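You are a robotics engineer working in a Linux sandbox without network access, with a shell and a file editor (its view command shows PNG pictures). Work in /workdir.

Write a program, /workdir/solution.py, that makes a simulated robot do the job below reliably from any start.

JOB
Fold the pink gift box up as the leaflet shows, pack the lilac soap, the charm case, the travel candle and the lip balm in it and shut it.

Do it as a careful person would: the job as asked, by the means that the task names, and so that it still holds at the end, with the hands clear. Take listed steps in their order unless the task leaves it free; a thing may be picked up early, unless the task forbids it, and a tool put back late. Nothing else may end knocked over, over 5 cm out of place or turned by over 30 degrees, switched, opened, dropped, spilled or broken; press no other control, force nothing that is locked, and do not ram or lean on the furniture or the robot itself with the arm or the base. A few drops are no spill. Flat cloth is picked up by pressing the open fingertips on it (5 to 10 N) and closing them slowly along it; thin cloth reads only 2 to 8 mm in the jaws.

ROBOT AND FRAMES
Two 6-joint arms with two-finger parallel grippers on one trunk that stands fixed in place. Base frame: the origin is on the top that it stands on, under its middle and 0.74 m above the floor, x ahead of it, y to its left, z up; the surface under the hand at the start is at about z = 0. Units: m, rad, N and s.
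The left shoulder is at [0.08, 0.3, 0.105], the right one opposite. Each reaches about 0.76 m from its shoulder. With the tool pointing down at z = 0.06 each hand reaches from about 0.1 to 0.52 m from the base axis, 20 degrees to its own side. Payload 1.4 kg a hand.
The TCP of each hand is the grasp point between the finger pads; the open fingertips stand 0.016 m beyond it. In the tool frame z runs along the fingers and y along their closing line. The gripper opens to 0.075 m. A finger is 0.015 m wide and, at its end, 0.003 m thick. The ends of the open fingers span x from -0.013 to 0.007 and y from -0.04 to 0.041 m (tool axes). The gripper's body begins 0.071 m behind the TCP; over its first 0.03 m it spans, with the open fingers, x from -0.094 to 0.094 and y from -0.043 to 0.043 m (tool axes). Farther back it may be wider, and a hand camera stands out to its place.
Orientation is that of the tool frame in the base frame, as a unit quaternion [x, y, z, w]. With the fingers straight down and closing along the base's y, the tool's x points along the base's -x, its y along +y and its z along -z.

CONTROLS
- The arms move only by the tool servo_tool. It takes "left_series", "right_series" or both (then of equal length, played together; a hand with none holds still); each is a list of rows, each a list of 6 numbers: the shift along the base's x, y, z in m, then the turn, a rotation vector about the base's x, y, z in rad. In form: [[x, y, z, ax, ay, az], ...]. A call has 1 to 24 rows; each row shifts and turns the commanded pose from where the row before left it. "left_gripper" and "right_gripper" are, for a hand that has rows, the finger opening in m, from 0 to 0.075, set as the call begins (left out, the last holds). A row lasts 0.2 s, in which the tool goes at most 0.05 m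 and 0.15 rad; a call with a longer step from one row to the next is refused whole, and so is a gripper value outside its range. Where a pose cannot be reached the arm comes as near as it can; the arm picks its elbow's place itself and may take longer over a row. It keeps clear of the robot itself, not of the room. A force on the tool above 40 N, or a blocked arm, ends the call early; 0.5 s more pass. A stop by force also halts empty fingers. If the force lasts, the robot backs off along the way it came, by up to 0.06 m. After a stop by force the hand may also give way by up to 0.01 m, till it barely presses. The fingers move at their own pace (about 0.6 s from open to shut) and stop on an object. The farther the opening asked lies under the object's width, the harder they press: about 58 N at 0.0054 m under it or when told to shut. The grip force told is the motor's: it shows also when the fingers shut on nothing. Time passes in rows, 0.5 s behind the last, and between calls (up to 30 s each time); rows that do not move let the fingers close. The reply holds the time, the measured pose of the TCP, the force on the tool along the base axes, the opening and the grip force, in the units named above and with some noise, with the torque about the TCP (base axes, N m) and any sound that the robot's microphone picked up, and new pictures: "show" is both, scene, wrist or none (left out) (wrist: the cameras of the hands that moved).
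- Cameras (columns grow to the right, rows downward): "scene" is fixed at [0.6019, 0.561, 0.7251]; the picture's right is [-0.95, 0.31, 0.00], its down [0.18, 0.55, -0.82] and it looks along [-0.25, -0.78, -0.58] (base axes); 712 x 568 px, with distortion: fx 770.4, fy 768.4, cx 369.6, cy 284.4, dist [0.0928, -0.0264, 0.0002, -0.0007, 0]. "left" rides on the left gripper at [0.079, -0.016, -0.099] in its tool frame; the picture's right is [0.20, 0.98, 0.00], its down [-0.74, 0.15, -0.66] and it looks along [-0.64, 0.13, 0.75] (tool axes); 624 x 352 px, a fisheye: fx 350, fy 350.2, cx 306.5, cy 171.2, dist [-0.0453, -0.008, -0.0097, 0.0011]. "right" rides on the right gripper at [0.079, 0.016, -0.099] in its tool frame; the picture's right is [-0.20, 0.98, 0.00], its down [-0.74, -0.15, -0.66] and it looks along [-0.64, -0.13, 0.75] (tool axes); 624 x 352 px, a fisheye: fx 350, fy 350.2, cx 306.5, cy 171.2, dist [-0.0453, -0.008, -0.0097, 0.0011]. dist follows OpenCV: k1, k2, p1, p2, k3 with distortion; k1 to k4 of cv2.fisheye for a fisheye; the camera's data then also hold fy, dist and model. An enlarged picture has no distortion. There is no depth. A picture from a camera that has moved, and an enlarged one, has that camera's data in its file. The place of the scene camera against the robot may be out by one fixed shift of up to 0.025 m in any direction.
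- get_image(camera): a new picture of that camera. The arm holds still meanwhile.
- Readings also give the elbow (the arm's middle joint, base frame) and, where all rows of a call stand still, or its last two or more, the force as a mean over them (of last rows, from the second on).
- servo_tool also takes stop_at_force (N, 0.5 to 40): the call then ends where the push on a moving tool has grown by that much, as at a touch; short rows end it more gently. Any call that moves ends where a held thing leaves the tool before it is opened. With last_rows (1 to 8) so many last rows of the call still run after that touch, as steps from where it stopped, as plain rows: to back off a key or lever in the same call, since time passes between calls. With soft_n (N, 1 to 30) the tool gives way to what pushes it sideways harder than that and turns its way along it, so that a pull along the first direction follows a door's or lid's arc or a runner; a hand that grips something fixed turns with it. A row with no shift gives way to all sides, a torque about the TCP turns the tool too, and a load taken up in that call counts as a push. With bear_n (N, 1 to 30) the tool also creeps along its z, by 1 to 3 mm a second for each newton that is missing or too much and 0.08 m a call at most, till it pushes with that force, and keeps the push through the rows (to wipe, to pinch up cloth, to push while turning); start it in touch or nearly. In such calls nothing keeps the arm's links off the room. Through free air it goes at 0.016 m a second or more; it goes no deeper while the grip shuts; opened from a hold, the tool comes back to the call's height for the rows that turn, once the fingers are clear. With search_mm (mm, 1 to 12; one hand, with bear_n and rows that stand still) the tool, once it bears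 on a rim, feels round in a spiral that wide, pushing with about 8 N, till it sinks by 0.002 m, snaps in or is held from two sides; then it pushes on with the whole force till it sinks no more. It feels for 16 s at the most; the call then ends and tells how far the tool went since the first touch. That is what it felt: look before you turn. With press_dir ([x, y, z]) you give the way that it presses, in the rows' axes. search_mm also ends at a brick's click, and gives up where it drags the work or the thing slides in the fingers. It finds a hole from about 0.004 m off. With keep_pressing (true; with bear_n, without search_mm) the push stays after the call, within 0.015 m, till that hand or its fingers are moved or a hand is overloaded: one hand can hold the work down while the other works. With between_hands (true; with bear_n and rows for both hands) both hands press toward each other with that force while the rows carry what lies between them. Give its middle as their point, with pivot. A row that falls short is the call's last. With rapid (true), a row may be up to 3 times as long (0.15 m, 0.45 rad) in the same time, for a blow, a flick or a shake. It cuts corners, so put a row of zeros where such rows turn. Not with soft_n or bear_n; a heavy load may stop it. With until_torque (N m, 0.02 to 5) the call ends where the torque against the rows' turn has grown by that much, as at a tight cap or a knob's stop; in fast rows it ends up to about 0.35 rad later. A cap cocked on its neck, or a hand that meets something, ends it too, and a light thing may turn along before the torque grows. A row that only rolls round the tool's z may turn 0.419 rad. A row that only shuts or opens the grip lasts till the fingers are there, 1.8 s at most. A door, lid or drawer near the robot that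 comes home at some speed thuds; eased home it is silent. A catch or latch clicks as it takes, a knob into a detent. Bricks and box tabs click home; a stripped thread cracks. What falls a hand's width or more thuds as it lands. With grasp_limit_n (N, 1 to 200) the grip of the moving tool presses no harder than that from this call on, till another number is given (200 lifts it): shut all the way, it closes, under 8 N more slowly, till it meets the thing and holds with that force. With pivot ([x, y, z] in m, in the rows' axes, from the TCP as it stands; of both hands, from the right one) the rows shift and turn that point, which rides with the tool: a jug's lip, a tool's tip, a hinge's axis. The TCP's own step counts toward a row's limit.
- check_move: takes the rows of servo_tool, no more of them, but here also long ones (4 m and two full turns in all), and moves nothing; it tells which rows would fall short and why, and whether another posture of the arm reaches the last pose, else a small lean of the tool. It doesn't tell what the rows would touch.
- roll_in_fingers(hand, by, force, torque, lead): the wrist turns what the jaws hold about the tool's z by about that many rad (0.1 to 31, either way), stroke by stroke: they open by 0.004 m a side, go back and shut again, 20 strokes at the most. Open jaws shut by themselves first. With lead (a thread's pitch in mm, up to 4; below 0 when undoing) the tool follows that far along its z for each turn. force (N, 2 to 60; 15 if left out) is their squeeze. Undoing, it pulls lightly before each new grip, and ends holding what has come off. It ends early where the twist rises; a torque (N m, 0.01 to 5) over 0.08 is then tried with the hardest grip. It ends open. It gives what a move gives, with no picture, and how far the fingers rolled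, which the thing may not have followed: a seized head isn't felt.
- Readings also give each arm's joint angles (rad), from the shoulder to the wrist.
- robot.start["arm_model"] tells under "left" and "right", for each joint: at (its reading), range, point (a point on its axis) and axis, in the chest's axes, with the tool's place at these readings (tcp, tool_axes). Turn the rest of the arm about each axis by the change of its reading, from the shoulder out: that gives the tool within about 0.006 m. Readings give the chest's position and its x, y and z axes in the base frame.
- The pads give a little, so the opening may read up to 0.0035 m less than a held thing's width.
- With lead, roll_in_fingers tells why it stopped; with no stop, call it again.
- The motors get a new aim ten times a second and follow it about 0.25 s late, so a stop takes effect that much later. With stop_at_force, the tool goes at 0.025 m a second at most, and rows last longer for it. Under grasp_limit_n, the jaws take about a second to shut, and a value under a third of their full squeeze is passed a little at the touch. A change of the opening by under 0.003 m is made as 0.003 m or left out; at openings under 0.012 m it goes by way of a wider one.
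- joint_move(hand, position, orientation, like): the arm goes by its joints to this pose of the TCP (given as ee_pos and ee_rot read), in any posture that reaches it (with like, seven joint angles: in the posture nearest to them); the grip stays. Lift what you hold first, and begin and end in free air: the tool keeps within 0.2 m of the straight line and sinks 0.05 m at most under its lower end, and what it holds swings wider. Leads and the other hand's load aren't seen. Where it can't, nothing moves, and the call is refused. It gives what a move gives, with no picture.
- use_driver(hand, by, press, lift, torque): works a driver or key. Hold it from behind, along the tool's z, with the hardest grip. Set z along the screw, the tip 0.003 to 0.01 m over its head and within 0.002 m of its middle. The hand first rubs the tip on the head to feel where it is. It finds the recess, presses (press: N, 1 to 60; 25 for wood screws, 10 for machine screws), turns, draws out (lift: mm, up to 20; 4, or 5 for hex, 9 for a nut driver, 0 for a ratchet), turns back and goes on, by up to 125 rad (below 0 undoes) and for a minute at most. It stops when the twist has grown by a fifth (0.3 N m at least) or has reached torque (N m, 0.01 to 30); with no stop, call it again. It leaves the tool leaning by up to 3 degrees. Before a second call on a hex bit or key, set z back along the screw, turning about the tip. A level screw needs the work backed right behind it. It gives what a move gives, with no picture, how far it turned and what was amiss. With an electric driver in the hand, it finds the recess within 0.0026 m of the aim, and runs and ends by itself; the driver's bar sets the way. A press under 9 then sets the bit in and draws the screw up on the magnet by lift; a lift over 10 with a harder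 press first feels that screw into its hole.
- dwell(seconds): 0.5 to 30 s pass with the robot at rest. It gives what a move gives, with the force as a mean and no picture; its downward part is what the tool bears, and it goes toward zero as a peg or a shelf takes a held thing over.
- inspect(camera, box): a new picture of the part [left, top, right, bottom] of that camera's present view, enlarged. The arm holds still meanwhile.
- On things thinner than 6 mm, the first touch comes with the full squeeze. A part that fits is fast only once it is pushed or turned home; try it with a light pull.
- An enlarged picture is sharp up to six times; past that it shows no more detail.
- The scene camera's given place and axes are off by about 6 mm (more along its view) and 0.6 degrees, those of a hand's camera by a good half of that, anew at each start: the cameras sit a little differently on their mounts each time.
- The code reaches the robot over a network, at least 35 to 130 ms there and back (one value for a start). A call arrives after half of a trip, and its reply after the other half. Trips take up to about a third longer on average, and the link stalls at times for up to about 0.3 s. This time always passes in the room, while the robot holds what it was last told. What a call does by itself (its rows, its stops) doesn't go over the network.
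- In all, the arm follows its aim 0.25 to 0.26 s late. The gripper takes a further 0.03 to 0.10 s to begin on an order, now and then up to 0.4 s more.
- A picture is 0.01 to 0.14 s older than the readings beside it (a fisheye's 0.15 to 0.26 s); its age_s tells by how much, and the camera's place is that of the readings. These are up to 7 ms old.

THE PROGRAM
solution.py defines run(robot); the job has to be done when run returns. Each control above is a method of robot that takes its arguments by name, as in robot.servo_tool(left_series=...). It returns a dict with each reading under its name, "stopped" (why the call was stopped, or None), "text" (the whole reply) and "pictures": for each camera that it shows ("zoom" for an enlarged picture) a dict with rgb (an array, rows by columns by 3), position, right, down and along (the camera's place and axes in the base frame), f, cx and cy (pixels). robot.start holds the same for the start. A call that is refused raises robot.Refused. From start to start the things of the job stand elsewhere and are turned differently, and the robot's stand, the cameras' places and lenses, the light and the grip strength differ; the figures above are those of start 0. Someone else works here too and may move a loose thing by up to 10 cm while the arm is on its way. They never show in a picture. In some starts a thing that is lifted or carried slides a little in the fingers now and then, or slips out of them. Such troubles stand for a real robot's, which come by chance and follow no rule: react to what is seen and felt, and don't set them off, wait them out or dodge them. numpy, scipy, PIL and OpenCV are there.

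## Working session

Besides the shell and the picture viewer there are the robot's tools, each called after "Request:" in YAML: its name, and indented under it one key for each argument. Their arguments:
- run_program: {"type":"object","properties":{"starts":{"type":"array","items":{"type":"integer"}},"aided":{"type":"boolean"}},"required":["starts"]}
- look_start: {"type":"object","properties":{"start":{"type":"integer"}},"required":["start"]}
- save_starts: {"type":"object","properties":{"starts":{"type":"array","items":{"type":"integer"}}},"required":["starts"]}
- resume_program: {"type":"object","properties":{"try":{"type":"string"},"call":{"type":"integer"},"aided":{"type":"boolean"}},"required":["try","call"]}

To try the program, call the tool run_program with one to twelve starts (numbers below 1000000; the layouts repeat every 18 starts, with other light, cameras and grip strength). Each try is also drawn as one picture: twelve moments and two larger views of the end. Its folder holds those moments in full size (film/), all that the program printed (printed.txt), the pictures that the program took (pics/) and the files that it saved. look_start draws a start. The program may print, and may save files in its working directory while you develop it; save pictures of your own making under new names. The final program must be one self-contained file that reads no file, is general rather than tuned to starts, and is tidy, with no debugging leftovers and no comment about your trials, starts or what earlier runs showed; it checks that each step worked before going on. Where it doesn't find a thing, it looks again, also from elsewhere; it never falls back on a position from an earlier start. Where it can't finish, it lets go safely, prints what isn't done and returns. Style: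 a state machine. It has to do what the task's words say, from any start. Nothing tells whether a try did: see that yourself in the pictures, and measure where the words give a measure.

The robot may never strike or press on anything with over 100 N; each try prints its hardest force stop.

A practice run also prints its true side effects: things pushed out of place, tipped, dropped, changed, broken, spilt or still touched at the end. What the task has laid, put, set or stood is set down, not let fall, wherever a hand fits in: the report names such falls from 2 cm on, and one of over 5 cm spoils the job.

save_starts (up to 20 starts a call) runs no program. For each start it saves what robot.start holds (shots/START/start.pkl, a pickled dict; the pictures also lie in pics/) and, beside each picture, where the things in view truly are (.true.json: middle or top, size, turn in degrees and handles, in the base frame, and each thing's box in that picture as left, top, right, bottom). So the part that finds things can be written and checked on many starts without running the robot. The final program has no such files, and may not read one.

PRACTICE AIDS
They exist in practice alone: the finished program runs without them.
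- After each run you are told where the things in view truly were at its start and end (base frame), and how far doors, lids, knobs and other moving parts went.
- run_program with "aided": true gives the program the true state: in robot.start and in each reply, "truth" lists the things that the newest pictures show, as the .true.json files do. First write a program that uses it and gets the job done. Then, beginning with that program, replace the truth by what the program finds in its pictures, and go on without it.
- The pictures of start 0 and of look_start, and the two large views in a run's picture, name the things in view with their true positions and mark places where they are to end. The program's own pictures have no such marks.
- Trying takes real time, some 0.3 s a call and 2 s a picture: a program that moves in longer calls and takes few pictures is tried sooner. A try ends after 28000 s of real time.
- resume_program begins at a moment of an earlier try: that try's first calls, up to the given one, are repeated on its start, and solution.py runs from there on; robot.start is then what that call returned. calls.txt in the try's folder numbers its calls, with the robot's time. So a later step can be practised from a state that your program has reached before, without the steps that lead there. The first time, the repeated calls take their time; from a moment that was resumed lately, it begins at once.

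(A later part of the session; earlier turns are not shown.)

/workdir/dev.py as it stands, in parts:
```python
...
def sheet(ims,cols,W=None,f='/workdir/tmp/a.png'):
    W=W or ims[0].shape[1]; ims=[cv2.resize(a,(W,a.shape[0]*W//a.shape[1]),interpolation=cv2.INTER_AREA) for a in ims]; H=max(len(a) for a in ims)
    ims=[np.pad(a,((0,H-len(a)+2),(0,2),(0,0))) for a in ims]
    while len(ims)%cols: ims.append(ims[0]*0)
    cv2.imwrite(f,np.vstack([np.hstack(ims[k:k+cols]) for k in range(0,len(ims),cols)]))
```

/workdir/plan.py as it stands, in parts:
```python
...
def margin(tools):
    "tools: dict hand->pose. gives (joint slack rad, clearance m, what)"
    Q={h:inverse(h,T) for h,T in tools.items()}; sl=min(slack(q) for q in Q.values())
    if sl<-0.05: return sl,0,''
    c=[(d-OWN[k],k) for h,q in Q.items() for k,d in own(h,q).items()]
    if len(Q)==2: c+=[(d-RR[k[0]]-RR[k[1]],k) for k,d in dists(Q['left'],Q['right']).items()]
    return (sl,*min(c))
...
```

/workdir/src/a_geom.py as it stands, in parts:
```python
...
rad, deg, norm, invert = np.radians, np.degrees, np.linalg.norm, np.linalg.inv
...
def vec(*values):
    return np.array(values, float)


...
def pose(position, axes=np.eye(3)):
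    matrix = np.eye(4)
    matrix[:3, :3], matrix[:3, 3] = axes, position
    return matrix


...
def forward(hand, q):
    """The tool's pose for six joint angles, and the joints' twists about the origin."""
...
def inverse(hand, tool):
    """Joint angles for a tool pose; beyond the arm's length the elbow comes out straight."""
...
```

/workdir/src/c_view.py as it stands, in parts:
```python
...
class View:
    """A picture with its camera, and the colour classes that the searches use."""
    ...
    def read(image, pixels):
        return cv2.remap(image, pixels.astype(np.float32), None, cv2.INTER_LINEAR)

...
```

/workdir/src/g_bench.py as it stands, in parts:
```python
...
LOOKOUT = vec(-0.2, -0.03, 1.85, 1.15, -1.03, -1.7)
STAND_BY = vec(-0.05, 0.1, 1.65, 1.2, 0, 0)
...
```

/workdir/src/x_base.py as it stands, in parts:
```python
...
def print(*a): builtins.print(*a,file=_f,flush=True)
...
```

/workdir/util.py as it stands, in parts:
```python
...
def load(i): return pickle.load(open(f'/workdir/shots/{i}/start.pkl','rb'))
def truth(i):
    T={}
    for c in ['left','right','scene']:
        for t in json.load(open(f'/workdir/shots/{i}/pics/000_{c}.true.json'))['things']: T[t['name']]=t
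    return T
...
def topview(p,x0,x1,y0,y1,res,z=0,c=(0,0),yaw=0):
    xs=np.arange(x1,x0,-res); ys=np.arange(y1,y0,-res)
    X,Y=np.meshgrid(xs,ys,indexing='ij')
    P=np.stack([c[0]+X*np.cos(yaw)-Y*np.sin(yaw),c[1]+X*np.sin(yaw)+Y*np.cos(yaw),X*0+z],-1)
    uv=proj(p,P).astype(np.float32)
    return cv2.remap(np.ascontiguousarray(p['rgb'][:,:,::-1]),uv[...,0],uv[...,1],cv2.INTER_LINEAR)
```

```bash
cd /workdir && cat src/z_dev.py src/y_truth.py mkdev out lg.py rel.py show.py; cat exp/t60.py
```

```text
import builtins,pickle,base64,traceback,time
_f=open('out.txt','w')
def say(*a): builtins.print(*a,file=_f,flush=True)
class Spy:
    def __init__(s,r): s.r=r; s.start=r.start; s.Refused=r.Refused; s.n=CALL0; s.log=[]; s.true=None; s.T={}; s.clock=0; s.see(r.start)
    def see(s,r):
        if r.get('truth'):
            s.true=truebox(r['truth'],s.true); s.T.update({t['name']:t for t in r['truth']})
        s.clock=r.get('clock',s.clock)
    def __getattr__(s,name):
        def call(**k):
            r=getattr(s.r,name)(**k); s.n+=1; s.see(r)
            s.log.append((s.n,name,k,{a:b for a,b in r.items() if a!='pictures'}))
            if name in('servo_tool','dwell'):
                for l in r['text'].split('\n'):
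                    if not any(w in l[:22] for w in ('clock','ee_pos','ee_rot','wrist_force','moment','grip_width','grasp_force','joint angles','elbow:','chest','joints allow','mean force','stops so far','stopped in')): say('  >>',s.n,l)
            return r
        return call
def plain(b): return b and (b.place,b.angles)
class Dev(Job):
    def __init__(s,robot):
        super().__init__(robot); s.looks=[]; s.snaps=[]; s.scene=None
    def note(s,*cams,tag=''):
        r=s.arms.reply
        say('  ',s.robot.n,tag,boxstr(s.robot.true),'| w %.1f %.1f'%(r['left_grip_width']*1e3,r['right_grip_width']*1e3),'F',*[np.round(r[h+'_wrist_force']).astype(int).tolist() for h in HANDS])
        for c in cams:
            if c=='zoom': s.zoom()
            else: s.robot.get_image(camera=c)
    def zoom(s,half=0.16,u=0.0):
        s.scene=s.scene or s.picture('scene'); P=apply((s.robot.true or s.box).place,vec(u,0,0.02)); c=s.scene.project(P); w=half*s.scene.lens['f']/norm(P-s.scene.eye)
        b=[int(x) for x in (max(0,c[0]-w),max(0,c[1]-w*.8),min(712,c[0]+w),min(568,c[1]+w*.8))]
        if b[2]-b[0]>30 and b[3]-b[1]>30: s.robot.inspect(camera='scene',box=b)
    def glance(s,hand):
        v=s.picture(hand); t=s.tracker
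        s.looks.append(dict(n=s.robot.n,cam=hand,joints=v.joints,guess=plain(t.box),true=plain(s.robot.true),errors=t.errors.copy(),spread=t.spread.copy(),state=s.state))
        t.box=s.robot.true; t.forget(t.PLACE,six(0.0005,0.2)); t.forget(t.FOLDS,rad(np.ones(14)*0.5))
        q=t.fit(v,(40,30,20,12,8,5,3)); t.box=s.robot.true
        return q
    def locate(s,n):
        t=s.robot.T[n]; return vec(*t['centre'][:2],0.024),t['yaw']+90
    def survey(s):
        s.edge=0.425; s.tracker.box=s.robot.true
        for h in HANDS: s.glance(h)
        s.arms.play({h:[vec(-0.1*k,-0.35,1.55,1.45,-0.7*k,-1.57*k)] for h,k in HANDS.items()},pace=0.048,rest=1)
        for h in HANDS: s.glance(h)
        s.look(*HANDS)
        for n,h,spot in (('lilac soap','right',(0.24,-0.43)),('charm case','right',(0.33,-0.43)),('travel candle','left',(0.3,0.48))):
            t=s.robot.T[n]; p=vec(*t['centre'][:2],0.024); a0=bearing(shoulder(h)-p); per=180 if 'soap' in n else 90
            a=a0+(t['yaw']+90-a0+per/2)%per-per/2
            s.carry_gift(h,pose(p,tool_axes(-Z,about(Z,a)@X)),pose(vec(*spot,0.025),tool_axes(-Z,shoulder(h)-vec(*spot,0))))
        s.look(*HANDS)
        return 'centre_blank'
def run(robot):
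    spy=Spy(robot); j=Dev(spy); j.state='survey'
    if SNAP:
        d=pickle.loads(base64.b64decode(SNAP)); j.arms.aim=d.pop('aim'); j.tracker.errors=d.pop('errors'); j.tracker.spread=d.pop('spread'); j.tracker.box=Box(*d.pop('box')); t=d.pop('true'); spy.true=t and Box(*t); spy.T=d.pop('T'); j.__dict__.update(d)
        j.state=FIRST or j.state
    try:
        while j.state not in('done',LAST):
            say('==',j.state,'call',spy.n,'t %.0f'%spy.clock,boxstr(spy.true))
            j.snaps.append((spy.n,pickle.dumps({**{k:v for k,v in j.__dict__.items() if k not in('robot','tracker','arms','looks','snaps','scene')},'aim':dict(j.arms.aim),'errors':j.tracker.errors,'spread':j.tracker.spread,'box':plain(j.box),'true':plain(spy.true),'T':spy.T})))
            j.state=getattr(j,j.state)()
        j.snaps.append((spy.n,pickle.dumps({**{k:v for k,v in j.__dict__.items() if k not in('robot','tracker','arms','looks','snaps','scene')},'aim':dict(j.arms.aim),'errors':j.tracker.errors,'spread':j.tracker.spread,'box':plain(j.box),'true':plain(spy.true),'T':spy.T})))
    except Exception: say(traceback.format_exc(-4)[-700:])
    say('== END',j.state,'call',spy.n,'t %.0f'%spy.clock,boxstr(spy.true))
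    try: j.zoom()
    finally: pickle.dump(dict(log=spy.log,looks=j.looks,snaps=j.snaps),open('log.pkl','wb'))
def zoomat(s,P,half):
    s.scene=s.scene or s.picture('scene'); P=apply((s.robot.true or s.box).place,vec(*P)); c=s.scene.project(P); w=half*s.scene.lens['f']/norm(P-s.scene.eye)
    s.robot.inspect(camera='scene',box=[int(x) for x in (max(0,c[0]-w),max(0,c[1]-w*.8),min(712,c[0]+w),min(568,c[1]+w*.8))])
Dev.zoomat=zoomat
np.set_printoptions(precision=4,suppress=True,linewidth=190)
NAMES={'front wall':'front','wall top':'top','inner wall':'inner','back wall':'back','lid':'lid','lid flap':'tuck'}
for _a,_t in (('right','+'),('left','-')): NAMES.update({_a+' side':'side'+_t,_a+' front ear':'front ear'+_t,_a+' back ear':'back ear'+_t,_a+' lid wing':'wing'+_t})
SHORT={n:(''.join(w[0] for w in n.split())+n[-1] if n[-1] in '+-' else n[:2]) for n in CREASES}
def truebox(things,old=None):
    T={t['name'].replace('pink gift box ',''):t for t in things}
    ang={**(old.angles if old else {}),**{NAMES[n]:x['now'] for n,x in T.items() if n in NAMES}}
    m=Box(np.eye(4),ang); A=[];B=[]
    for n,x in T.items():
        if n in NAMES:
            c=PANELS[NAMES[n]].parent; ok=True
            while c!='base': ok&=c in [NAMES[k] for k in T if k in NAMES]; c=PANELS[c].parent
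            if ok:
                p,ax=m.hinge(NAMES[n]); A+=[p+ax*.04,p-ax*.04]; B+=[x['pivot']+vec(*x['axis'])*.04,x['pivot']-vec(*x['axis'])*.04]
    if len(A)<4:
        t=T.get('pink gift box')
        return Box(lying(*t['centre'][:2],t['yaw']-90),ang) if t else old and old.folded(ang)
    A=np.array(A);B=np.array(B); R=Rotation.align_vectors(B-B.mean(0),A-A.mean(0))[0].as_matrix(); c=B.mean(0)-R@A.mean(0)
    for child,par in (('lid','back'),('lid flap','lid'),('wall top','front')):
        if child in T and par not in [NAMES[k] for k in T if k in NAMES]:
            p=apply(invert(Box(pose(c,R),ang).frames[PANELS[par].parent]),vec(*T[child]['pivot']))-PANELS[par].hinge
            ang[par]=deg(np.arctan2(p[2],p@PANELS[par].outward))
    if R[2,2]>0.99993 and c[2]<0.0028: return Box(lying(c[0],c[1],bearing(R[:,0])),ang)
    return Box(pose(c,R),ang)
def boxstr(b,th=2.5):
    if b is not None and b.angles["tuck"]>10: b=b.folded({n:0 for n in ("front","top","inner","side+","side-","front ear+","front ear-") if 74<b.angles[n]<106})
    if b is None: return 'none'
    R=b.place[:3,:3]; s='(%d,%d,%d) h%.0f'%(*np.round(b.centre*1e3),b.heading)
    if R[2,2]<0.9999: s+=' nose%+.0f roll%+.0f'%(deg(np.arcsin(R[2,0])),deg(np.arcsin(R[2,1])))
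    return s+' '+' '.join('%s%s%.0f'%(SHORT[n],'' if n[-1] in '+-' and a>0 else '=',a) for n,a in b.angles.items() if abs(a)>th)
#!/usr/bin/env python3
"""mkdev [last=STATE] [from=RUN:STATE[:k]] [first=STATE] [extra=file]"""
import sys,glob,pickle,base64,py_compile
o=dict(a.split('=') for a in sys.argv[1:]); snap='';n=0
if 'from' in o:
    r,st,*k=o['from'].split(':'); d=sorted(glob.glob(f'/workdir/runs/{r}*'))[-1]
    n,b=[(n,b) for n,b in pickle.load(open(d+'/log.pkl','rb'))['snaps'] if pickle.loads(b)['state']==st][int(k[0]) if k else 0]
    snap=base64.b64encode(b).decode(); print('resume',d.split('/')[-1],'call',n)
s=''.join(open(f).read() for f in sorted(glob.glob('/workdir/src/[a-h]_*.py'))+['/workdir/src/y_truth.py'])
s+=f"CALL0={n}; FIRST={o.get('first')!r}; LAST={o.get('last')!r}; SNAP={snap!r}; OPT={o!r}\n"+open('/workdir/src/z_dev.py').read()
if 'extra' in o: s+=open(o['extra']).read()
open('/workdir/solution.py','w').write(s); py_compile.compile('/workdir/solution.py',doraise=True)
#!/bin/bash
cat $(ls -d /workdir/runs/*|tail -1)/out.txt | cut -c1-${1:-150}
# lg.py RUN a b [hand]: print log lines
exec(open('/workdir/dev.py').read())
d=sorted(glob.glob('/workdir/runs/'+sys.argv[1].strip('.')+'*'))[-1]; L=pickle.load(open(d+'/log.pkl','rb')); b=None
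for n,name,k,r in L['log']:
    if r.get('truth'): b=truebox(r['truth'],b)
    if int(sys.argv[2])<=n<=int(sys.argv[3]) and name=='servo_tool':
        for h in HANDS:
            if h+'_series' in k: print(n,h[0],len(k[h+'_series']),(np.array(r[h+'_ee_pos'])*1e3).round().astype(int),'F',np.round(r[h+'_wrist_force']).astype(int),'w%.1f'%(r[h+'_grip_width']*1e3),end=' ')
        print(boxstr(b) if len(sys.argv)>4 else '')
# rel.py RUN a b hand panel : fingertips in a panel's frame (tracker errors of the last snapshot before a)
exec(open('/workdir/dev.py').read())
d=sorted(glob.glob('/workdir/runs/'+sys.argv[1].strip('.')+'*'))[-1]; L=pickle.load(open(d+'/log.pkl','rb')); a,z=int(sys.argv[2]),int(sys.argv[3]); h=sys.argv[4]; P=sys.argv[5]
S=pickle.loads([s for n,s in L['snaps'] if n<=a][-1]); t=Tracker(); t.errors=S['errors']; b=S['true'] and Box(*S['true'])
for n,name,k,r in L['log']:
    if n>=a-6 and r.get('truth'): b=truebox(r['truth'],b)
    if a<=n<=z and name=='servo_tool':
        q=inverse(h,pose(r[h+'_ee_pos'],Rotation.from_quat(r[h+'_ee_rot']).as_matrix())); T=invert(b.frames[P])@t.tool(h,q); w=r[h+'_grip_width']
        print(n,*[np.round(apply(T,vec(0,s*w/2,TIP))*1e3).astype(int).tolist() for s in (1,-1)],'z',T[:3,2].round(2),'F',np.round(b.frames[P][:3,:3].T@r[h+'_wrist_force']).astype(int),boxstr(b) if len(sys.argv)>6 else '')
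import sys,glob,cv2,numpy as np
# show.py run [cols] [width] [sel...]
r=sorted(glob.glob('/workdir/runs/*'))[-1] if sys.argv[1]=='.' else sorted(glob.glob(f'/workdir/runs/{sys.argv[1]}*'))[-1]
cols=int(sys.argv[2]); W=int(sys.argv[3])
f=[x for x in sorted(glob.glob(r+'/pics/*.png'),key=lambda s:int(s.split('/')[-1].split('_')[0])) if '/000_' not in x]
if len(sys.argv)>5: f=[x for x in f if sys.argv[5] in x]
if len(sys.argv)>4:
    s=eval('np.s_['+sys.argv[4]+']'); f=[f[i] for i in s] if isinstance(s,tuple) else f[s]
z=[]
H=max(int(W*cv2.imread(x).shape[0]/cv2.imread(x).shape[1]) for x in f)
for x in f:
    a=cv2.imread(x); a=cv2.resize(a,(W,int(W*a.shape[0]/a.shape[1])),interpolation=cv2.INTER_AREA); a=(255*(a/255.)**0.8).astype(np.uint8)
    o=np.zeros((H,W,3),np.uint8); o[:len(a)]=a; cv2.putText(o,x.split('/')[-1][:-4],(4,16),0,0.55,(0,255,255),1); o[:,-1]=255; o[-1]=255; z.append(o)
while len(z)%cols: z.append(z[0]*0)
cv2.imwrite('/workdir/tmp/a.png',np.vstack([np.hstack(z[k:k+cols]) for k in range(0,len(z),cols)])); print(r,len(f))

def test(self):
    self.stand_by('right')
    T=self.box.place@fingertip(vec(0.0615,0,0.0445),tool_axes(-Z,X))
    self.arms.travel({'left':pose(0.02*Z)@T},{'left':OPEN},0.08); self.arms.settle({'left':pose(0.012*Z)@T})
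    for f in (3,10,18,27):
        self.arms.play({'left':[self.arms.solve('left',T,-f*Z)]},pace=0.01,rest=1); say(f,[self.robot.true.angles[n] for n in ('front','top','inner')]); self.note()
    self.rise('left'); say([self.robot.true.angles[n] for n in ('front','top','inner')]); self.look('left')
    return 'raise_lid'
Dev.test=test
```

```bash
cd /workdir && cat dry.py plan.py guard.py dev.py util.py; ls runs | tail -50; ls runs/060*/ runs/060*/pics | head -40; ls shots/0 shots/0/pics
```

```text
# kinematic dry run of solution.py (dev build): python3 dry.py [start]
import sys,os,numpy as np; sys.path.insert(0,'/workdir'); from util import load,truth
os.chdir('/workdir/tmp'); G={}; exec(compile(open('/workdir/solution.py').read(),'/workdir/solution.py','exec'),G); globals().update({k:v for k,v in G.items() if k[0]!='_'})
exec(open('/workdir/guard.py').read())
OWN={('motor','mast'):.062,('body','mast'):.045,('cam','mast'):.045,('wrist','mast'):.066,('motor','upper'):.094,('motor','foot'):.11,('body','upper'):.09,('body','foot'):.105,('cam','upper'):.065,('cam','foot'):.068}
st=int(sys.argv[1]) if len(sys.argv)>1 else 15
class Fake:
    Refused=KeyError
    def __init__(s):
        s.start=load(st); s.start['truth']=list(truth(st).values()); s.t=0; s.w={h:.075 for h in HANDS}; s.low=9
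        s.T={h:pose(s.start[h+'_ee_pos'],Rotation.from_quat(s.start[h+'_ee_rot']).as_matrix()) for h in HANDS}
        if SNAP: s.T={h:forward(h,q)[0] for h,q in pickle.loads(base64.b64decode(SNAP))['aim'].items()}; s.start.pop('truth')
    def rep(s):
        r=dict(stopped=None,text='clock',clock=s.t)
        for h in HANDS: r.update({h+'_ee_pos':s.T[h][:3,3],h+'_ee_rot':Rotation.from_matrix(s.T[h][:3,:3]).as_quat(),h+'_grip_width':max(s.w[h],.0021),h+'_wrist_force':[0,0,0]})
        return r
    def dwell(s,seconds): s.t+=seconds; return s.rep()
    def get_image(s,camera): return dict(pictures=s.start['pictures'])
    def inspect(s,**k): return {}
    def servo_tool(s,**k):
        n=max(len(k.get(h+'_series',())) for h in HANDS); W={}
        for i in range(n):
            for h in HANDS:
                s.w[h]=k.get(h+'_gripper',s.w[h])
                if h+'_series' not in k: continue
                row=np.array(k[h+'_series'][i]); assert norm(row[:3])<=.05 and norm(row[3:])<=.15,row
                s.T[h]=motion(row,s.T[h][:3,3])@s.T[h]; q=inverse(h,s.T[h])
                if slack(q)<0.02: W['tight',h]=q.round(2)
                for kk,d in own(h,q).items():
                    if d<OWN[kk]: W[h,kk]=round(min(float(d),W.get((h,kk),9)),3)
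            R=dict(motor=.04,body=.025,cam=.025,wrist=.05,fore=.04)
            for kk,d in dists(*[inverse(h,s.T[h]) for h in HANDS]).items():
                d=float(d-R[kk[0]]-R[kk[1]])
                if d<0.025: W[kk]=round(min(d,W.get(kk,9)),3)
        if W: G['say']('   warn',[f.name for f in traceback.extract_stack()[3:-3]],W)
        s.t+=.6+.2*n; return s.rep()
G["Dev"].glance=lambda s,h:1.0; G['Dev'].zoomat=G['Dev'].note=lambda s,*a,**k:None
G['run'](Fake()); print(open('out.txt').read())
exec(open('/workdir/dev.py').read()); exec(open('/workdir/guard.py').read())
import itertools
OWN={('motor','mast'):.062,('body','mast'):.045,('cam','mast'):.045,('wrist','mast'):.066,('motor','upper'):.094,('motor','foot'):.11,('body','upper'):.09,('body','foot'):.105,('cam','upper'):.065,('cam','foot'):.068}
RR=dict(motor=.04,body=.025,cam=.025,wrist=.05,fore=.04)
def margin(tools):
    "tools: dict hand->pose. gives (joint slack rad, clearance m, what)"
    Q={h:inverse(h,T) for h,T in tools.items()}; sl=min(slack(q) for q in Q.values())
    if sl<-0.05: return sl,0,''
    c=[(d-OWN[k],k) for h,q in Q.items() for k,d in own(h,q).items()]
    if len(Q)==2: c+=[(d-RR[k[0]]-RR[k[1]],k) for k,d in dists(Q['left'],Q['right']).items()]
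    return (sl,*min(c))
def worst(seq):
    sl=min(slack(inverse(h,T)) for t in seq for h,T in t.items())
    if sl<-0.05: return round(float(sl),2),0,''
    m=[margin(t) for t in seq]; c=min((x[1],x[2]) for x in m)
    return round(float(sl),2),round(float(c[0]),3),c[1]
def parts(h,q):
    T,_=forward(h,q); s=HANDS[h]; R1=turn(q[0]*Z); p2=shoulder(h)+R1@vec(.02,0,0); p3=p2+R1@turn(q[1]*Y)@vec(0,0,.264); R3=R1@turn((q[1]+q[2]-np.pi/2)*Y); p4=p3+R3@vec(.245,0,.06); p5=apply(T,vec(-.044,0,-.1663))
    L=lambda a,b,n=6: np.linspace(a,b,n)
    return dict(motor=apply(T,L(vec(-.044,0,-.08),vec(-.044,0,-.18))),body=apply(T,np.array([(x,y,-.065) for x in (-.085,-.045,-.005) for y in(-.025,.025)])),cam=apply(T,L(vec(-.02,0,-.12),vec(.085,-.016*s,-.105))),
      wrist=L(p4,p5,3),fore=L(p3+R3@vec(0.04,0,.06),p4),upper=L(p2,p3,12),foot=L(shoulder(h)*(1,1,.3),shoulder(h),4))
MAST=np.r_[np.linspace(vec(0,0,0),vec(0,0,.5),30),[vec(.035*np.cos(a),.035*np.sin(a),z) for a in range(7) for z in (0.02,.06,.1)]]
def dmin(a,b): return norm(a[:,None]-b[None],axis=2).min()
def dists(ql,qr):
    A,B=parts('left',ql),parts('right',qr); K=['motor','body','cam','wrist','fore']
    o={}
    for a in K:
        for b in K: k=tuple(sorted((a,b))); o[k]=min(o.get(k,9),dmin(A[a],B[b]))
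    return o
def own(h,q):
    A=parts(h,q); return {**{(a,'mast'):dmin(A[a],MAST) for a in('motor','body','cam','wrist')},**{(a,b):dmin(A[a],A[b]) for a in('motor','body','cam') for b in('upper','foot')}}
import glob,json,pickle,sys,copy,os
sys.path.insert(0,'/workdir')
for f in sorted(glob.glob('/workdir/src/[a-h]_*.py')): exec(compile(open(f).read(),f,'exec'))
from util import loadpic
exec(open('/workdir/src/y_truth.py').read())
def draw(view,box,match=None,s=2,col=(255,255,0),im=None):
    if im is None: im=cv2.resize(np.ascontiguousarray(np.asarray(view.lens['rgb'])[:,:,::-1]),None,fx=s,fy=s,interpolation=cv2.INTER_CUBIC)
    for n,F in (box.frames.items() if box else ()):
        o=PANELS[n].outline; P=apply(F,np.concatenate([np.linspace(a,b,int(norm(a-b)/0.004)+2) for a,b in zip(o,np.roll(o,-1,0))]))
        P=P+F[:3,2]*CARD/2*np.sign((view.eye-F[:3,3])@F[:3,2])
        for p in view.project(P)[~box.hides(view.eye,P)]: cv2.circle(im,(int((p[0]+.5)*s),int((p[1]+.5)*s)),1,col,-1)
    if match is not None:
        for p in match[3]: cv2.circle(im,(int((p[0]+.5)*s),int((p[1]+.5)*s)),1,(0,0,255),-1)
    return im
def sheet(ims,cols,W=None,f='/workdir/tmp/a.png'):
    W=W or ims[0].shape[1]; ims=[cv2.resize(a,(W,a.shape[0]*W//a.shape[1]),interpolation=cv2.INTER_AREA) for a in ims]; H=max(len(a) for a in ims)
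    ims=[np.pad(a,((0,H-len(a)+2),(0,2),(0,0))) for a in ims]
    while len(ims)%cols: ims.append(ims[0]*0)
    cv2.imwrite(f,np.vstack([np.hstack(ims[k:k+cols]) for k in range(0,len(ims),cols)]))
import json,pickle,numpy as np,cv2
def load(i): return pickle.load(open(f'/workdir/shots/{i}/start.pkl','rb'))
def truth(i):
    T={}
    for c in ['left','right','scene']:
        for t in json.load(open(f'/workdir/shots/{i}/pics/000_{c}.true.json'))['things']: T[t['name']]=t
    return T
def loadpic(path):
    p=json.load(open(path+'.json')); p['rgb']=cv2.imread(path+'.png')[:,:,::-1].copy()
    for k in ('position','right','down','along'): p[k]=np.array(p[k])
    return p
def proj(p,P):
    P=np.asarray(P,float); d=P-p['position']
    x=d@p['right']; y=d@p['down']; z=d@p['along']
    m=p.get('model')
    if m=='fisheye':
        r=np.hypot(x,y)+1e-12; th=np.arctan2(r,z); k=p['dist']; t2=th*th
        td=th*(1+t2*(k[0]+t2*(k[1]+t2*(k[2]+t2*k[3])))); td=np.where(th>1.3,9,td); x=x/r*td; y=y/r*td
    else:
        z=np.maximum(z,1e-3); x=x/z;y=y/z
        if m=='radial':
            k1,k2,p1,p2,k3=p['dist']; r2=np.minimum(x*x+y*y,1.2); s=1+r2*(k1+r2*(k2+r2*k3))
            x,y=x*s+2*p1*x*y+p2*(r2+2*x*x),y*s+p1*(r2+2*y*y)+2*p2*x*y
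    return np.stack([p['f']*x+p['cx'],p.get('fy',p['f'])*y+p['cy']],-1)
def boxframe(T):
    c=np.array(T['pink gift box']['centre'][:2]); a=np.array(T['pink gift box inner wall']['centre'][:2])-np.array(T['pink gift box back wall']['centre'][:2])
    return c,np.arctan2(a[1],a[0])
def topview(p,x0,x1,y0,y1,res,z=0,c=(0,0),yaw=0):
    xs=np.arange(x1,x0,-res); ys=np.arange(y1,y0,-res)
    X,Y=np.meshgrid(xs,ys,indexing='ij')
    P=np.stack([c[0]+X*np.cos(yaw)-Y*np.sin(yaw),c[1]+X*np.sin(yaw)+Y*np.cos(yaw),X*0+z],-1)
    uv=proj(p,P).astype(np.float32)
    return cv2.remap(np.ascontiguousarray(p['rgb'][:,:,::-1]),uv[...,0],uv[...,1],cv2.INTER_LINEAR)
014_start15
015_start15
016_start15
017_start15
018_start15
019_start15
020_start15
021_start15
022_start21
022_start33
022_start34
023_start15
024_start15
024_start21
025_start15
026_start15
027_start15
028_start15
029_start15
030_start15
031_start15
032_start15
033_start15
034_start15
035_start15
036_start15
037_start15
038_start15
039_start15
040_start15
041_start15
042_start15
043_start15
044_start15
045_start15
046_start15
047_start15
048_start15
049_start15
050_start15
051_start15
052_start15
053_start15
054_start15
055_start15
056_start15
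057_start15
058_start15
059_start15
060_start15
runs/060_start15/:
calls.txt
film
film.png
log.pkl
out.txt
pics
printed.txt
solution.py

runs/060_start15/pics:
347_left.json
347_left.png
360_left.json
360_left.png
367_right.json
367_right.png
379_scene.json
379_scene.png
380_zoom.json
380_zoom.png
382_left.json
382_left.png
389_zoom.json
389_zoom.png
395_left.json
395_left.png
396_right.json
396_right.png
397_zoom.json
397_zoom.png
shots/0:
pics
start.pkl

shots/0/pics:
000_left.json
000_left.png
000_left.true.json
000_right.json
000_right.png
000_right.true.json
000_scene.json
000_scene.png
000_scene.true.json
```

```bash
cd /workdir && cat > tmp/s1.py <<'E'
exec(open('/workdir/dev.py').read())
from util import load,truth
ims=[]
for i in range(18):
    a=np.ascontiguousarray(load(i)['pictures']['scene']['rgb'][:,:,::-1]); cv2.putText(a,str(i),(10,50),0,1.6,(0,255,255),3); ims.append(a)
sheet(ims,5,380)
for i in range(18):
    T=truth(i); p=load(i)['pictures']['scene']
    print(i,np.round(p['position'],2),{n[:9]:np.round(t['centre'][:2],2).tolist() for n,t in T.items() if not n.startswith('pink gift box ')})
E
python3 tmp/s1.py; cat runs/060_start15/out.txt | cut -c1-160 | tail -40; tail -3 runs/060_start15/calls.txt
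```

```text
0 [0.6  0.56 0.73] {'pink gift': [0.26, -0.3], 'lilac soa': [0.4, -0.55], 'charm cas': [0.18, -0.55], 'travel ca': [0.12, -0.05], 'lip balm': [0.41, -0.0]}
1 [0.74 0.47 0.63] {'pink gift': [0.24, -0.32], 'lilac soa': [0.02, -0.54], 'charm cas': [0.25, -0.55], 'travel ca': [0.16, -0.06], 'lip balm': [0.26, -0.09]}
2 [0.51 0.78 0.9 ] {'pink gift': [0.26, 0.27], 'lilac soa': [0.51, 0.42], 'charm cas': [0.47, 0.54], 'travel ca': [0.18, 0.09], 'lip balm': [0.13, 0.04], 'leaflet': [0.5, -0.02]}
3 [ 0.42 -0.46  0.8 ] {'pink gift': [0.2, 0.12], 'charm cas': [0.27, -0.08], 'travel ca': [0.21, 0.44], 'lip balm': [0.31, 0.37]}
4 [ 0.26 -1.58  1.28] {'pink gift': [0.28, -0.38], 'lilac soa': [0.15, -0.11], 'charm cas': [0.04, -0.11], 'travel ca': [0.48, -0.44], 'lip balm': [0.28, -0.6]}
5 [0.69 0.59 0.84] {'pink gift': [0.32, 0.24], 'lilac soa': [0.22, 0.01], 'charm cas': [0.01, 0.13], 'travel ca': [0.25, 0.44], 'lip balm': [0.3, 0.54]}
6 [ 0.55 -0.84  0.64] {'pink gift': [0.25, -0.29], 'lilac soa': [0.19, -0.5], 'charm cas': [0.28, -0.52], 'travel ca': [0.1, -0.07], 'lip balm': [0.24, -0.08]}
7 [0.55 0.55 0.79] {'pink gift': [0.26, -0.34], 'lilac soa': [0.12, -0.59], 'charm cas': [0.32, -0.64], 'travel ca': [0.2, -0.1], 'lip balm': [0.32, -0.09]}
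8 [ 0.61 -0.89  0.75] {'pink gift': [0.3, -0.32], 'lilac soa': [0.15, -0.52], 'charm cas': [0.37, -0.59], 'travel ca': [0.04, -0.13], 'lip balm': [0.26, -0.06]}
9 [0.66 0.46 0.74] {'pink gift': [0.26, -0.22], 'lilac soa': [0.02, -0.49], 'charm cas': [0.3, -0.46], 'travel ca': [0.35, 0.1], 'lip balm': [0.25, -0.01]}
10 [0.58 0.43 0.76] {'pink gift': [0.21, -0.17], 'lilac soa': [0.02, -0.5], 'charm cas': [0.18, -0.44], 'travel ca': [0.16, 0.04], 'lip balm': [0.09, 0.09]}
11 [0.73 0.92 1.04] {'pink gift': [0.26, 0.3], 'lilac soa': [0.32, 0.12], 'charm cas': [0.18, 0.03], 'travel ca': [0.37, 0.54], 'lip balm': [0.06, 0.55]}
12 [ 0.63 -0.37  0.81] {'pink gift': [0.25, 0.28], 'lilac soa': [0.12, 0.02], 'charm cas': [0.33, 0.11], 'travel ca': [0.37, 0.56], 'lip balm': [0.1, 0.55]}
13 [0.74 0.52 1.11] {'pink gift': [0.27, -0.17], 'lilac soa': [0.27, -0.5], 'charm cas': [0.16, -0.43], 'travel ca': [0.17, 0.0], 'lip balm': [0.33, 0.04]}
14 [ 0.35 -1.    0.65] {'pink gift': [0.26, -0.3], 'lilac soa': [0.2, -0.64], 'charm cas': [0.03, -0.48], 'travel ca': [0.14, -0.05], 'lip balm': [0.35, -0.1]}
15 [ 0.63 -0.39  0.78] {'pink gift': [0.2, 0.07], 'lilac soa': [0.24, -0.2], 'charm cas': [0.2, -0.11], 'travel ca': [0.37, 0.26], 'lip balm': [0.21, 0.45]}
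16 [ 0.64 -0.32  0.83] {'pink gift': [0.18, 0.08], 'lilac soa': [0.14, -0.14], 'charm cas': [0.29, -0.11], 'travel ca': [0.27, 0.42], 'lip balm': [0.16, 0.42]}
17 [0.54 0.32 0.91] {'pink gift': [0.23, -0.2], 'lilac soa': [0.38, -0.37], 'charm cas': [0.24, -0.51], 'travel ca': [0.27, 0.02], 'lip balm': [0.38, -0.05]}
== test call 292 t 529 (239,27,2) h98 ba=12 tu=44 be+83 w+90 be-83 w-85
3 [89.4, 78.8, 100.1]
   297  (239,27,2) h98 ba=12 tu=44 be+83 w+90 be-83 w-85 | w 74.7 75.0 F [0, -1, 6] [0, 0, 0]
  >> 298 heard: click, click
10 [89.4, 80.8, 98.1]
   298  (239,27,2) h98 ba=12 tu=44 be+83 w+90 be-83 w-85 | w 74.7 75.0 F [0, -1, 14] [0, 0, 0]
18 [89.4, 82.9, 96.0]
   299  (239,27,2) h98 ba=12 tu=44 be+83 w+90 be-83 w-85 | w 74.7 75.0 F [0, -1, 18] [0, 1, -1]
27 [89.6, 89.7, 89.4]
   300  (239,27,2) h98 ba=12 tu=44 be+83 w+90 be-83 w-85 | w 74.7 75.0 F [1, 0, 25] [-1, 0, 0]
[89.3, 89.7, 89.4]
== raise_lid call 303 t 549 (239,27,2) h98 ba=12 tu=44 be+83 w+90 be-83 w-85
   312  (280,82,2) h95 ba=12 tu=44 be+83 w+90 be-83 w-85 | w 8.7 0.0 F [1, -3, 3] [1, -1, 0]
   313  (280,82,2) h95 nose-1 roll+0 ba=84 li=10 tu=44 be+83 w+90 be-83 w-85 | w 8.7 0.0 F [1, -2, 3] [-2, -3, 0]
   319  (281,79,2) h95 ba=68 li=5 tu=44 be+88 w+90 be-88 w-85 | w 0.0 0.0 F [0, 1, 1] [2, 0, -2]
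   320  (281,79,2) h94 ba=91 li=58 tu=44 be+90 w+90 be-90 w-87 | w 0.0 0.0 F [0, 1, 2] [0, 0, 2]
== tuck_in call 324 t 583 (281,79,2) h94 ba=91 li=58 tu=44 be+90 w+90 be-90 w-87
   325  (281,79,2) h94 ba=86 li=67 tu=58 be+90 w+90 be-90 w-87 | w 0.0 0.0 F [2, 2, 2] [-1, 0, 0]
   326  (281,79,2) h94 ba=86 li=68 tu=56 be+89 w+90 be-89 w-87 | w 0.0 0.0 F [1, 1, 2] [-1, -2, 2]
   327 (66, 80) (281,78,2) h94 ba=85 li=72 tu=71 be+89 w+90 be-89 w-87 | w 0.0 0.0 F [0, 3, 2] [0, -4, 1]
   328 (68, 106) (281,78,2) h95 ba=85 li=70 tu=106 be+89 w+90 be-89 w-87 | w 0.0 0.0 F [-2, 5, 3] [1, -8, -1]
   329 (74, 106) (281,78,2) h95 ba=85 li=75 tu=111 be+89 w+90 be-89 w-87 | w 0.0 0.0 F [0, 4, 3] [0, -6, 0]
   330 (82, 102) (281,78,2) h94 ba=86 li=82 tu=112 be+89 w+90 be-89 w-87 | w 0.0 0.0 F [0, 4, 2] [-1, -4, 0]
   330  (281,78,2) h94 ba=86 li=82 tu=112 be+89 w+90 be-89 w-87 | w 0.0 0.0 F [0, 4, 2] [-1, -4, 0]
   332  (281,81,2) h96 ba=86 li=83 tu=91 be+89 w+90 be-89 w-87 | w 0.0 0.0 F [-1, -1, -1] [-1, -1, 1]
   333  (281,81,2) h96 ba=87 li=92 tu=88 be+89 w+90 be-89 w-87 | w 0.0 0.0 F [0, 3, 12] [0, 0, 0]
   334  (281,81,2) h96 ba=87 li=90 tu=88 be+89 w+90 be-89 w-87 | w 0.0 0.0 F [0, 0, -2] [0, 0, 1]
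   335  (281,81,2) h96 ba=87 li=90 tu=88 be+89 w+90 be-89 w-87 | w 0.0 0.0 F [0, 0, -1] [3, 3, -1]
   338  (281,81,2) h96 ba=87 li=90 tu=88 be+89 w+88 be-89 w-87 | w 75.0 75.0 F [-1, 0, -1] [-1, 0, -1]
== END done call 338 t 603 (281,81,2) h96 ba=87 li=90 tu=88 be+89 w+88 be-89 w-87
337 603.0 s get_image
338 603.1 s get_image
339 603.3 s inspect
```

View /workdir/tmp/a.png

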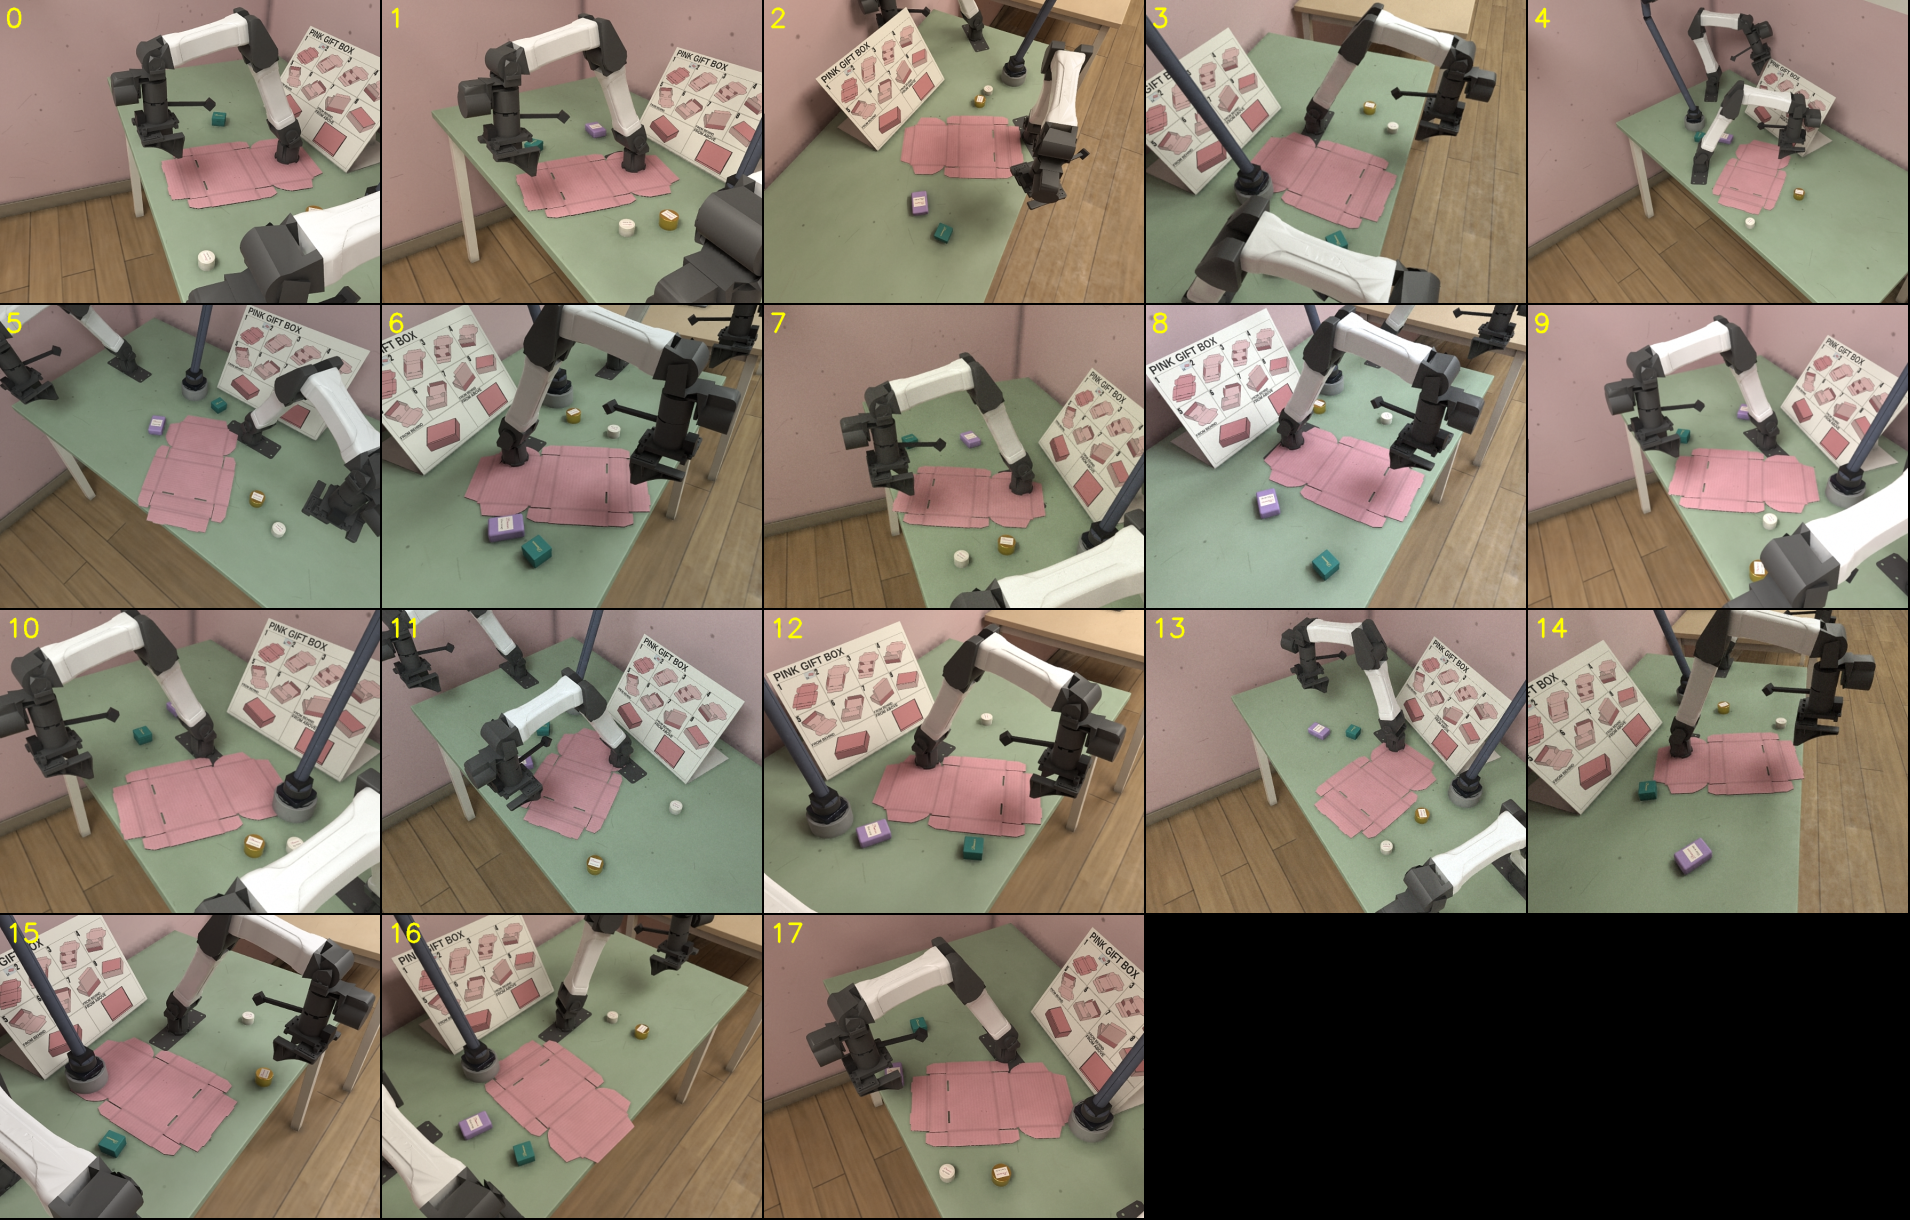

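```bash
cd /workdir && cat > tmp/s2.py <<'E'
exec(open('/workdir/plan.py').read())
from util import load,truth
S=load(0); p=S['pictures']['left']; q0=inverse('left',pose(S['left_ee_pos'],Rotation.from_quat(S['left_ee_rot']).as_matrix()))
v=View('left',p,q0); M=invert(forward('left',q0)[0])@v.given
for q in [vec(a,-0.35,1.55,1.45,-0.7,-1.57) for a in (-0.8,-0.1,0.6,1.3)]+[LOOKOUT,STAND_BY]:
    T=forward('left',q)[0]; C=T@M; print(q,'tcp',T[:3,3].round(2),'eye',C[:3,3].round(2),'along',C[:3,2].round(2),'right',C[:3,0].round(2),margin({'left':T}))
for i in (2,4):
    for n,t in truth(i).items():
        if 'box ' not in n: print(i,t)
from util import topview
ims=[]
for i in (2,4):
    a=topview(load(i)['pictures']['scene'],-0.3,1.0,-1.0,1.0,0.0022)
    for x,y in ((0,0),(0.06,.3),(.06,-.3),(0.3,0),(0.5,0)): cv2.circle(a,(int((1-y)/.0022),int((1-x)/.0022)),4,(0,0,255),-1)
    ims.append(a)
sheet(ims,2)
E
python3 tmp/s2.py
```

```text
[-0.8  -0.35  1.55  1.45 -0.7  -1.57] tcp [0.11 0.05 0.35] eye [0.08 0.08 0.46] along [ 0.25 -0.25 -0.94] right [-0.76  0.56 -0.35] (np.float64(0.0860000000000003), np.float64(0.06919853104261547), ('cam', 'mast'))
[-0.1  -0.35  1.55  1.45 -0.7  -1.57] tcp [0.26 0.14 0.35] eye [0.22 0.15 0.46] along [ 0.35 -0.03 -0.94] right [-0.94 -0.06 -0.35] (np.float64(0.0860000000000003), np.float64(0.1564884718229079), ('body', 'upper'))
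[ 0.6  -0.35  1.55  1.45 -0.7  -1.57] tcp [0.32 0.31 0.35] eye [0.28 0.28 0.46] along [ 0.28  0.2  -0.94] right [-0.68 -0.65 -0.35] (np.float64(0.08600000000000008), np.float64(0.15648847182290793), ('body', 'upper'))
[ 1.3  -0.35  1.55  1.45 -0.7  -1.57] tcp [0.25 0.47 0.35] eye [0.24 0.43 0.46] along [ 0.09  0.34 -0.94] right [-0.1  -0.93 -0.35] (np.float64(0.08599999999999985), np.float64(0.15648847182290776), ('body', 'upper'))
[-0.2  -0.03  1.85  1.15 -1.03 -1.7 ] tcp [0.31 0.08 0.25] eye [0.33 0.12 0.37] along [-0.12 -0.31 -0.94] right [-0.99  0.03  0.12] (np.float64(0.3590000000000002), np.float64(0.16378261587112644), ('body', 'upper'))
[-0.05  0.1   1.65  1.2   0.    0.  ] tcp [0.36 0.28 0.14] eye [0.26 0.27 0.22] along [ 0.78  0.1  -0.62] right [-0.15  0.99 -0.04] (np.float64(0.3360000000000003), np.float64(0.10021564239938124), ('cam', 'upper'))
2 {'name': 'pink gift box', 'centre': [0.262, 0.269, 0.002], 'size': [0.183, 0.133, 0.003], 'yaw': -110.0, 'tilt': 0, 'foot_top_z': [0.0, 0.003], 'box': [364, 233, 436, 315]}
2 {'name': 'lilac soap', 'centre': [0.514, 0.425, 0.013], 'size': [0.048, 0.072, 0.026], 'yaw': -10.0, 'tilt': 0, 'foot_top_z': [0.0, 0.026], 'box': [276, 357, 308, 405]}
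2 {'name': 'charm case', 'centre': [0.47, 0.541, 0.015], 'size': [0.042, 0.042, 0.03], 'yaw': 48.0, 'tilt': 0, 'foot_top_z': [0.0, 0.03], 'box': [318, 417, 354, 457]}
2 {'name': 'travel candle', 'centre': [0.183, 0.087, 0.014], 'size': [0.044, 0.044, 0.028], 'yaw': 58.0, 'tilt': 0, 'foot_top_z': [0.0, 0.028], 'box': [394, 178, 416, 203]}
2 {'name': 'lip balm', 'centre': [0.131, 0.042, 0.012], 'size': [0.036, 0.036, 0.024], 'yaw': -72.0, 'tilt': 0, 'foot_top_z': [0.0, 0.024], 'box': [411, 160, 429, 180]}
2 {'name': 'leaflet', 'centre': [0.5, -0.023, 0.133], 'size': [0.42, 0.193, 0.265], 'yaw': -141.0, 'tilt': 0, 'foot_top_z': [0.0, 0.265], 'box': [92, 9, 338, 284]}
4 {'name': 'pink gift box', 'centre': [0.279, -0.375, 0.002], 'size': [0.183, 0.133, 0.003], 'yaw': -18.0, 'tilt': 0, 'foot_top_z': [0.0, 0.003], 'box': [368, 312, 464, 373]}
4 {'name': 'lilac soap', 'centre': [0.154, -0.106, 0.013], 'size': [0.048, 0.072, 0.026], 'yaw': -106.0, 'tilt': 0, 'foot_top_z': [0.0, 0.026], 'box': [356, 249, 384, 271]}
4 {'name': 'charm case', 'centre': [0.037, -0.109, 0.015], 'size': [0.042, 0.042, 0.03], 'yaw': -102.0, 'tilt': 0, 'foot_top_z': [0.0, 0.03], 'box': [311, 247, 333, 266]}
4 {'name': 'travel candle', 'centre': [0.477, -0.445, 0.014], 'size': [0.044, 0.044, 0.028], 'yaw': 169.0, 'tilt': 0, 'foot_top_z': [0.0, 0.028], 'box': [497, 352, 518, 376]}
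4 {'name': 'lip balm', 'centre': [0.28, -0.601, 0.012], 'size': [0.036, 0.036, 0.024], 'yaw': -128.0, 'tilt': 0, 'foot_top_z': [0.0, 0.024], 'box': [407, 408, 425, 429]}
```

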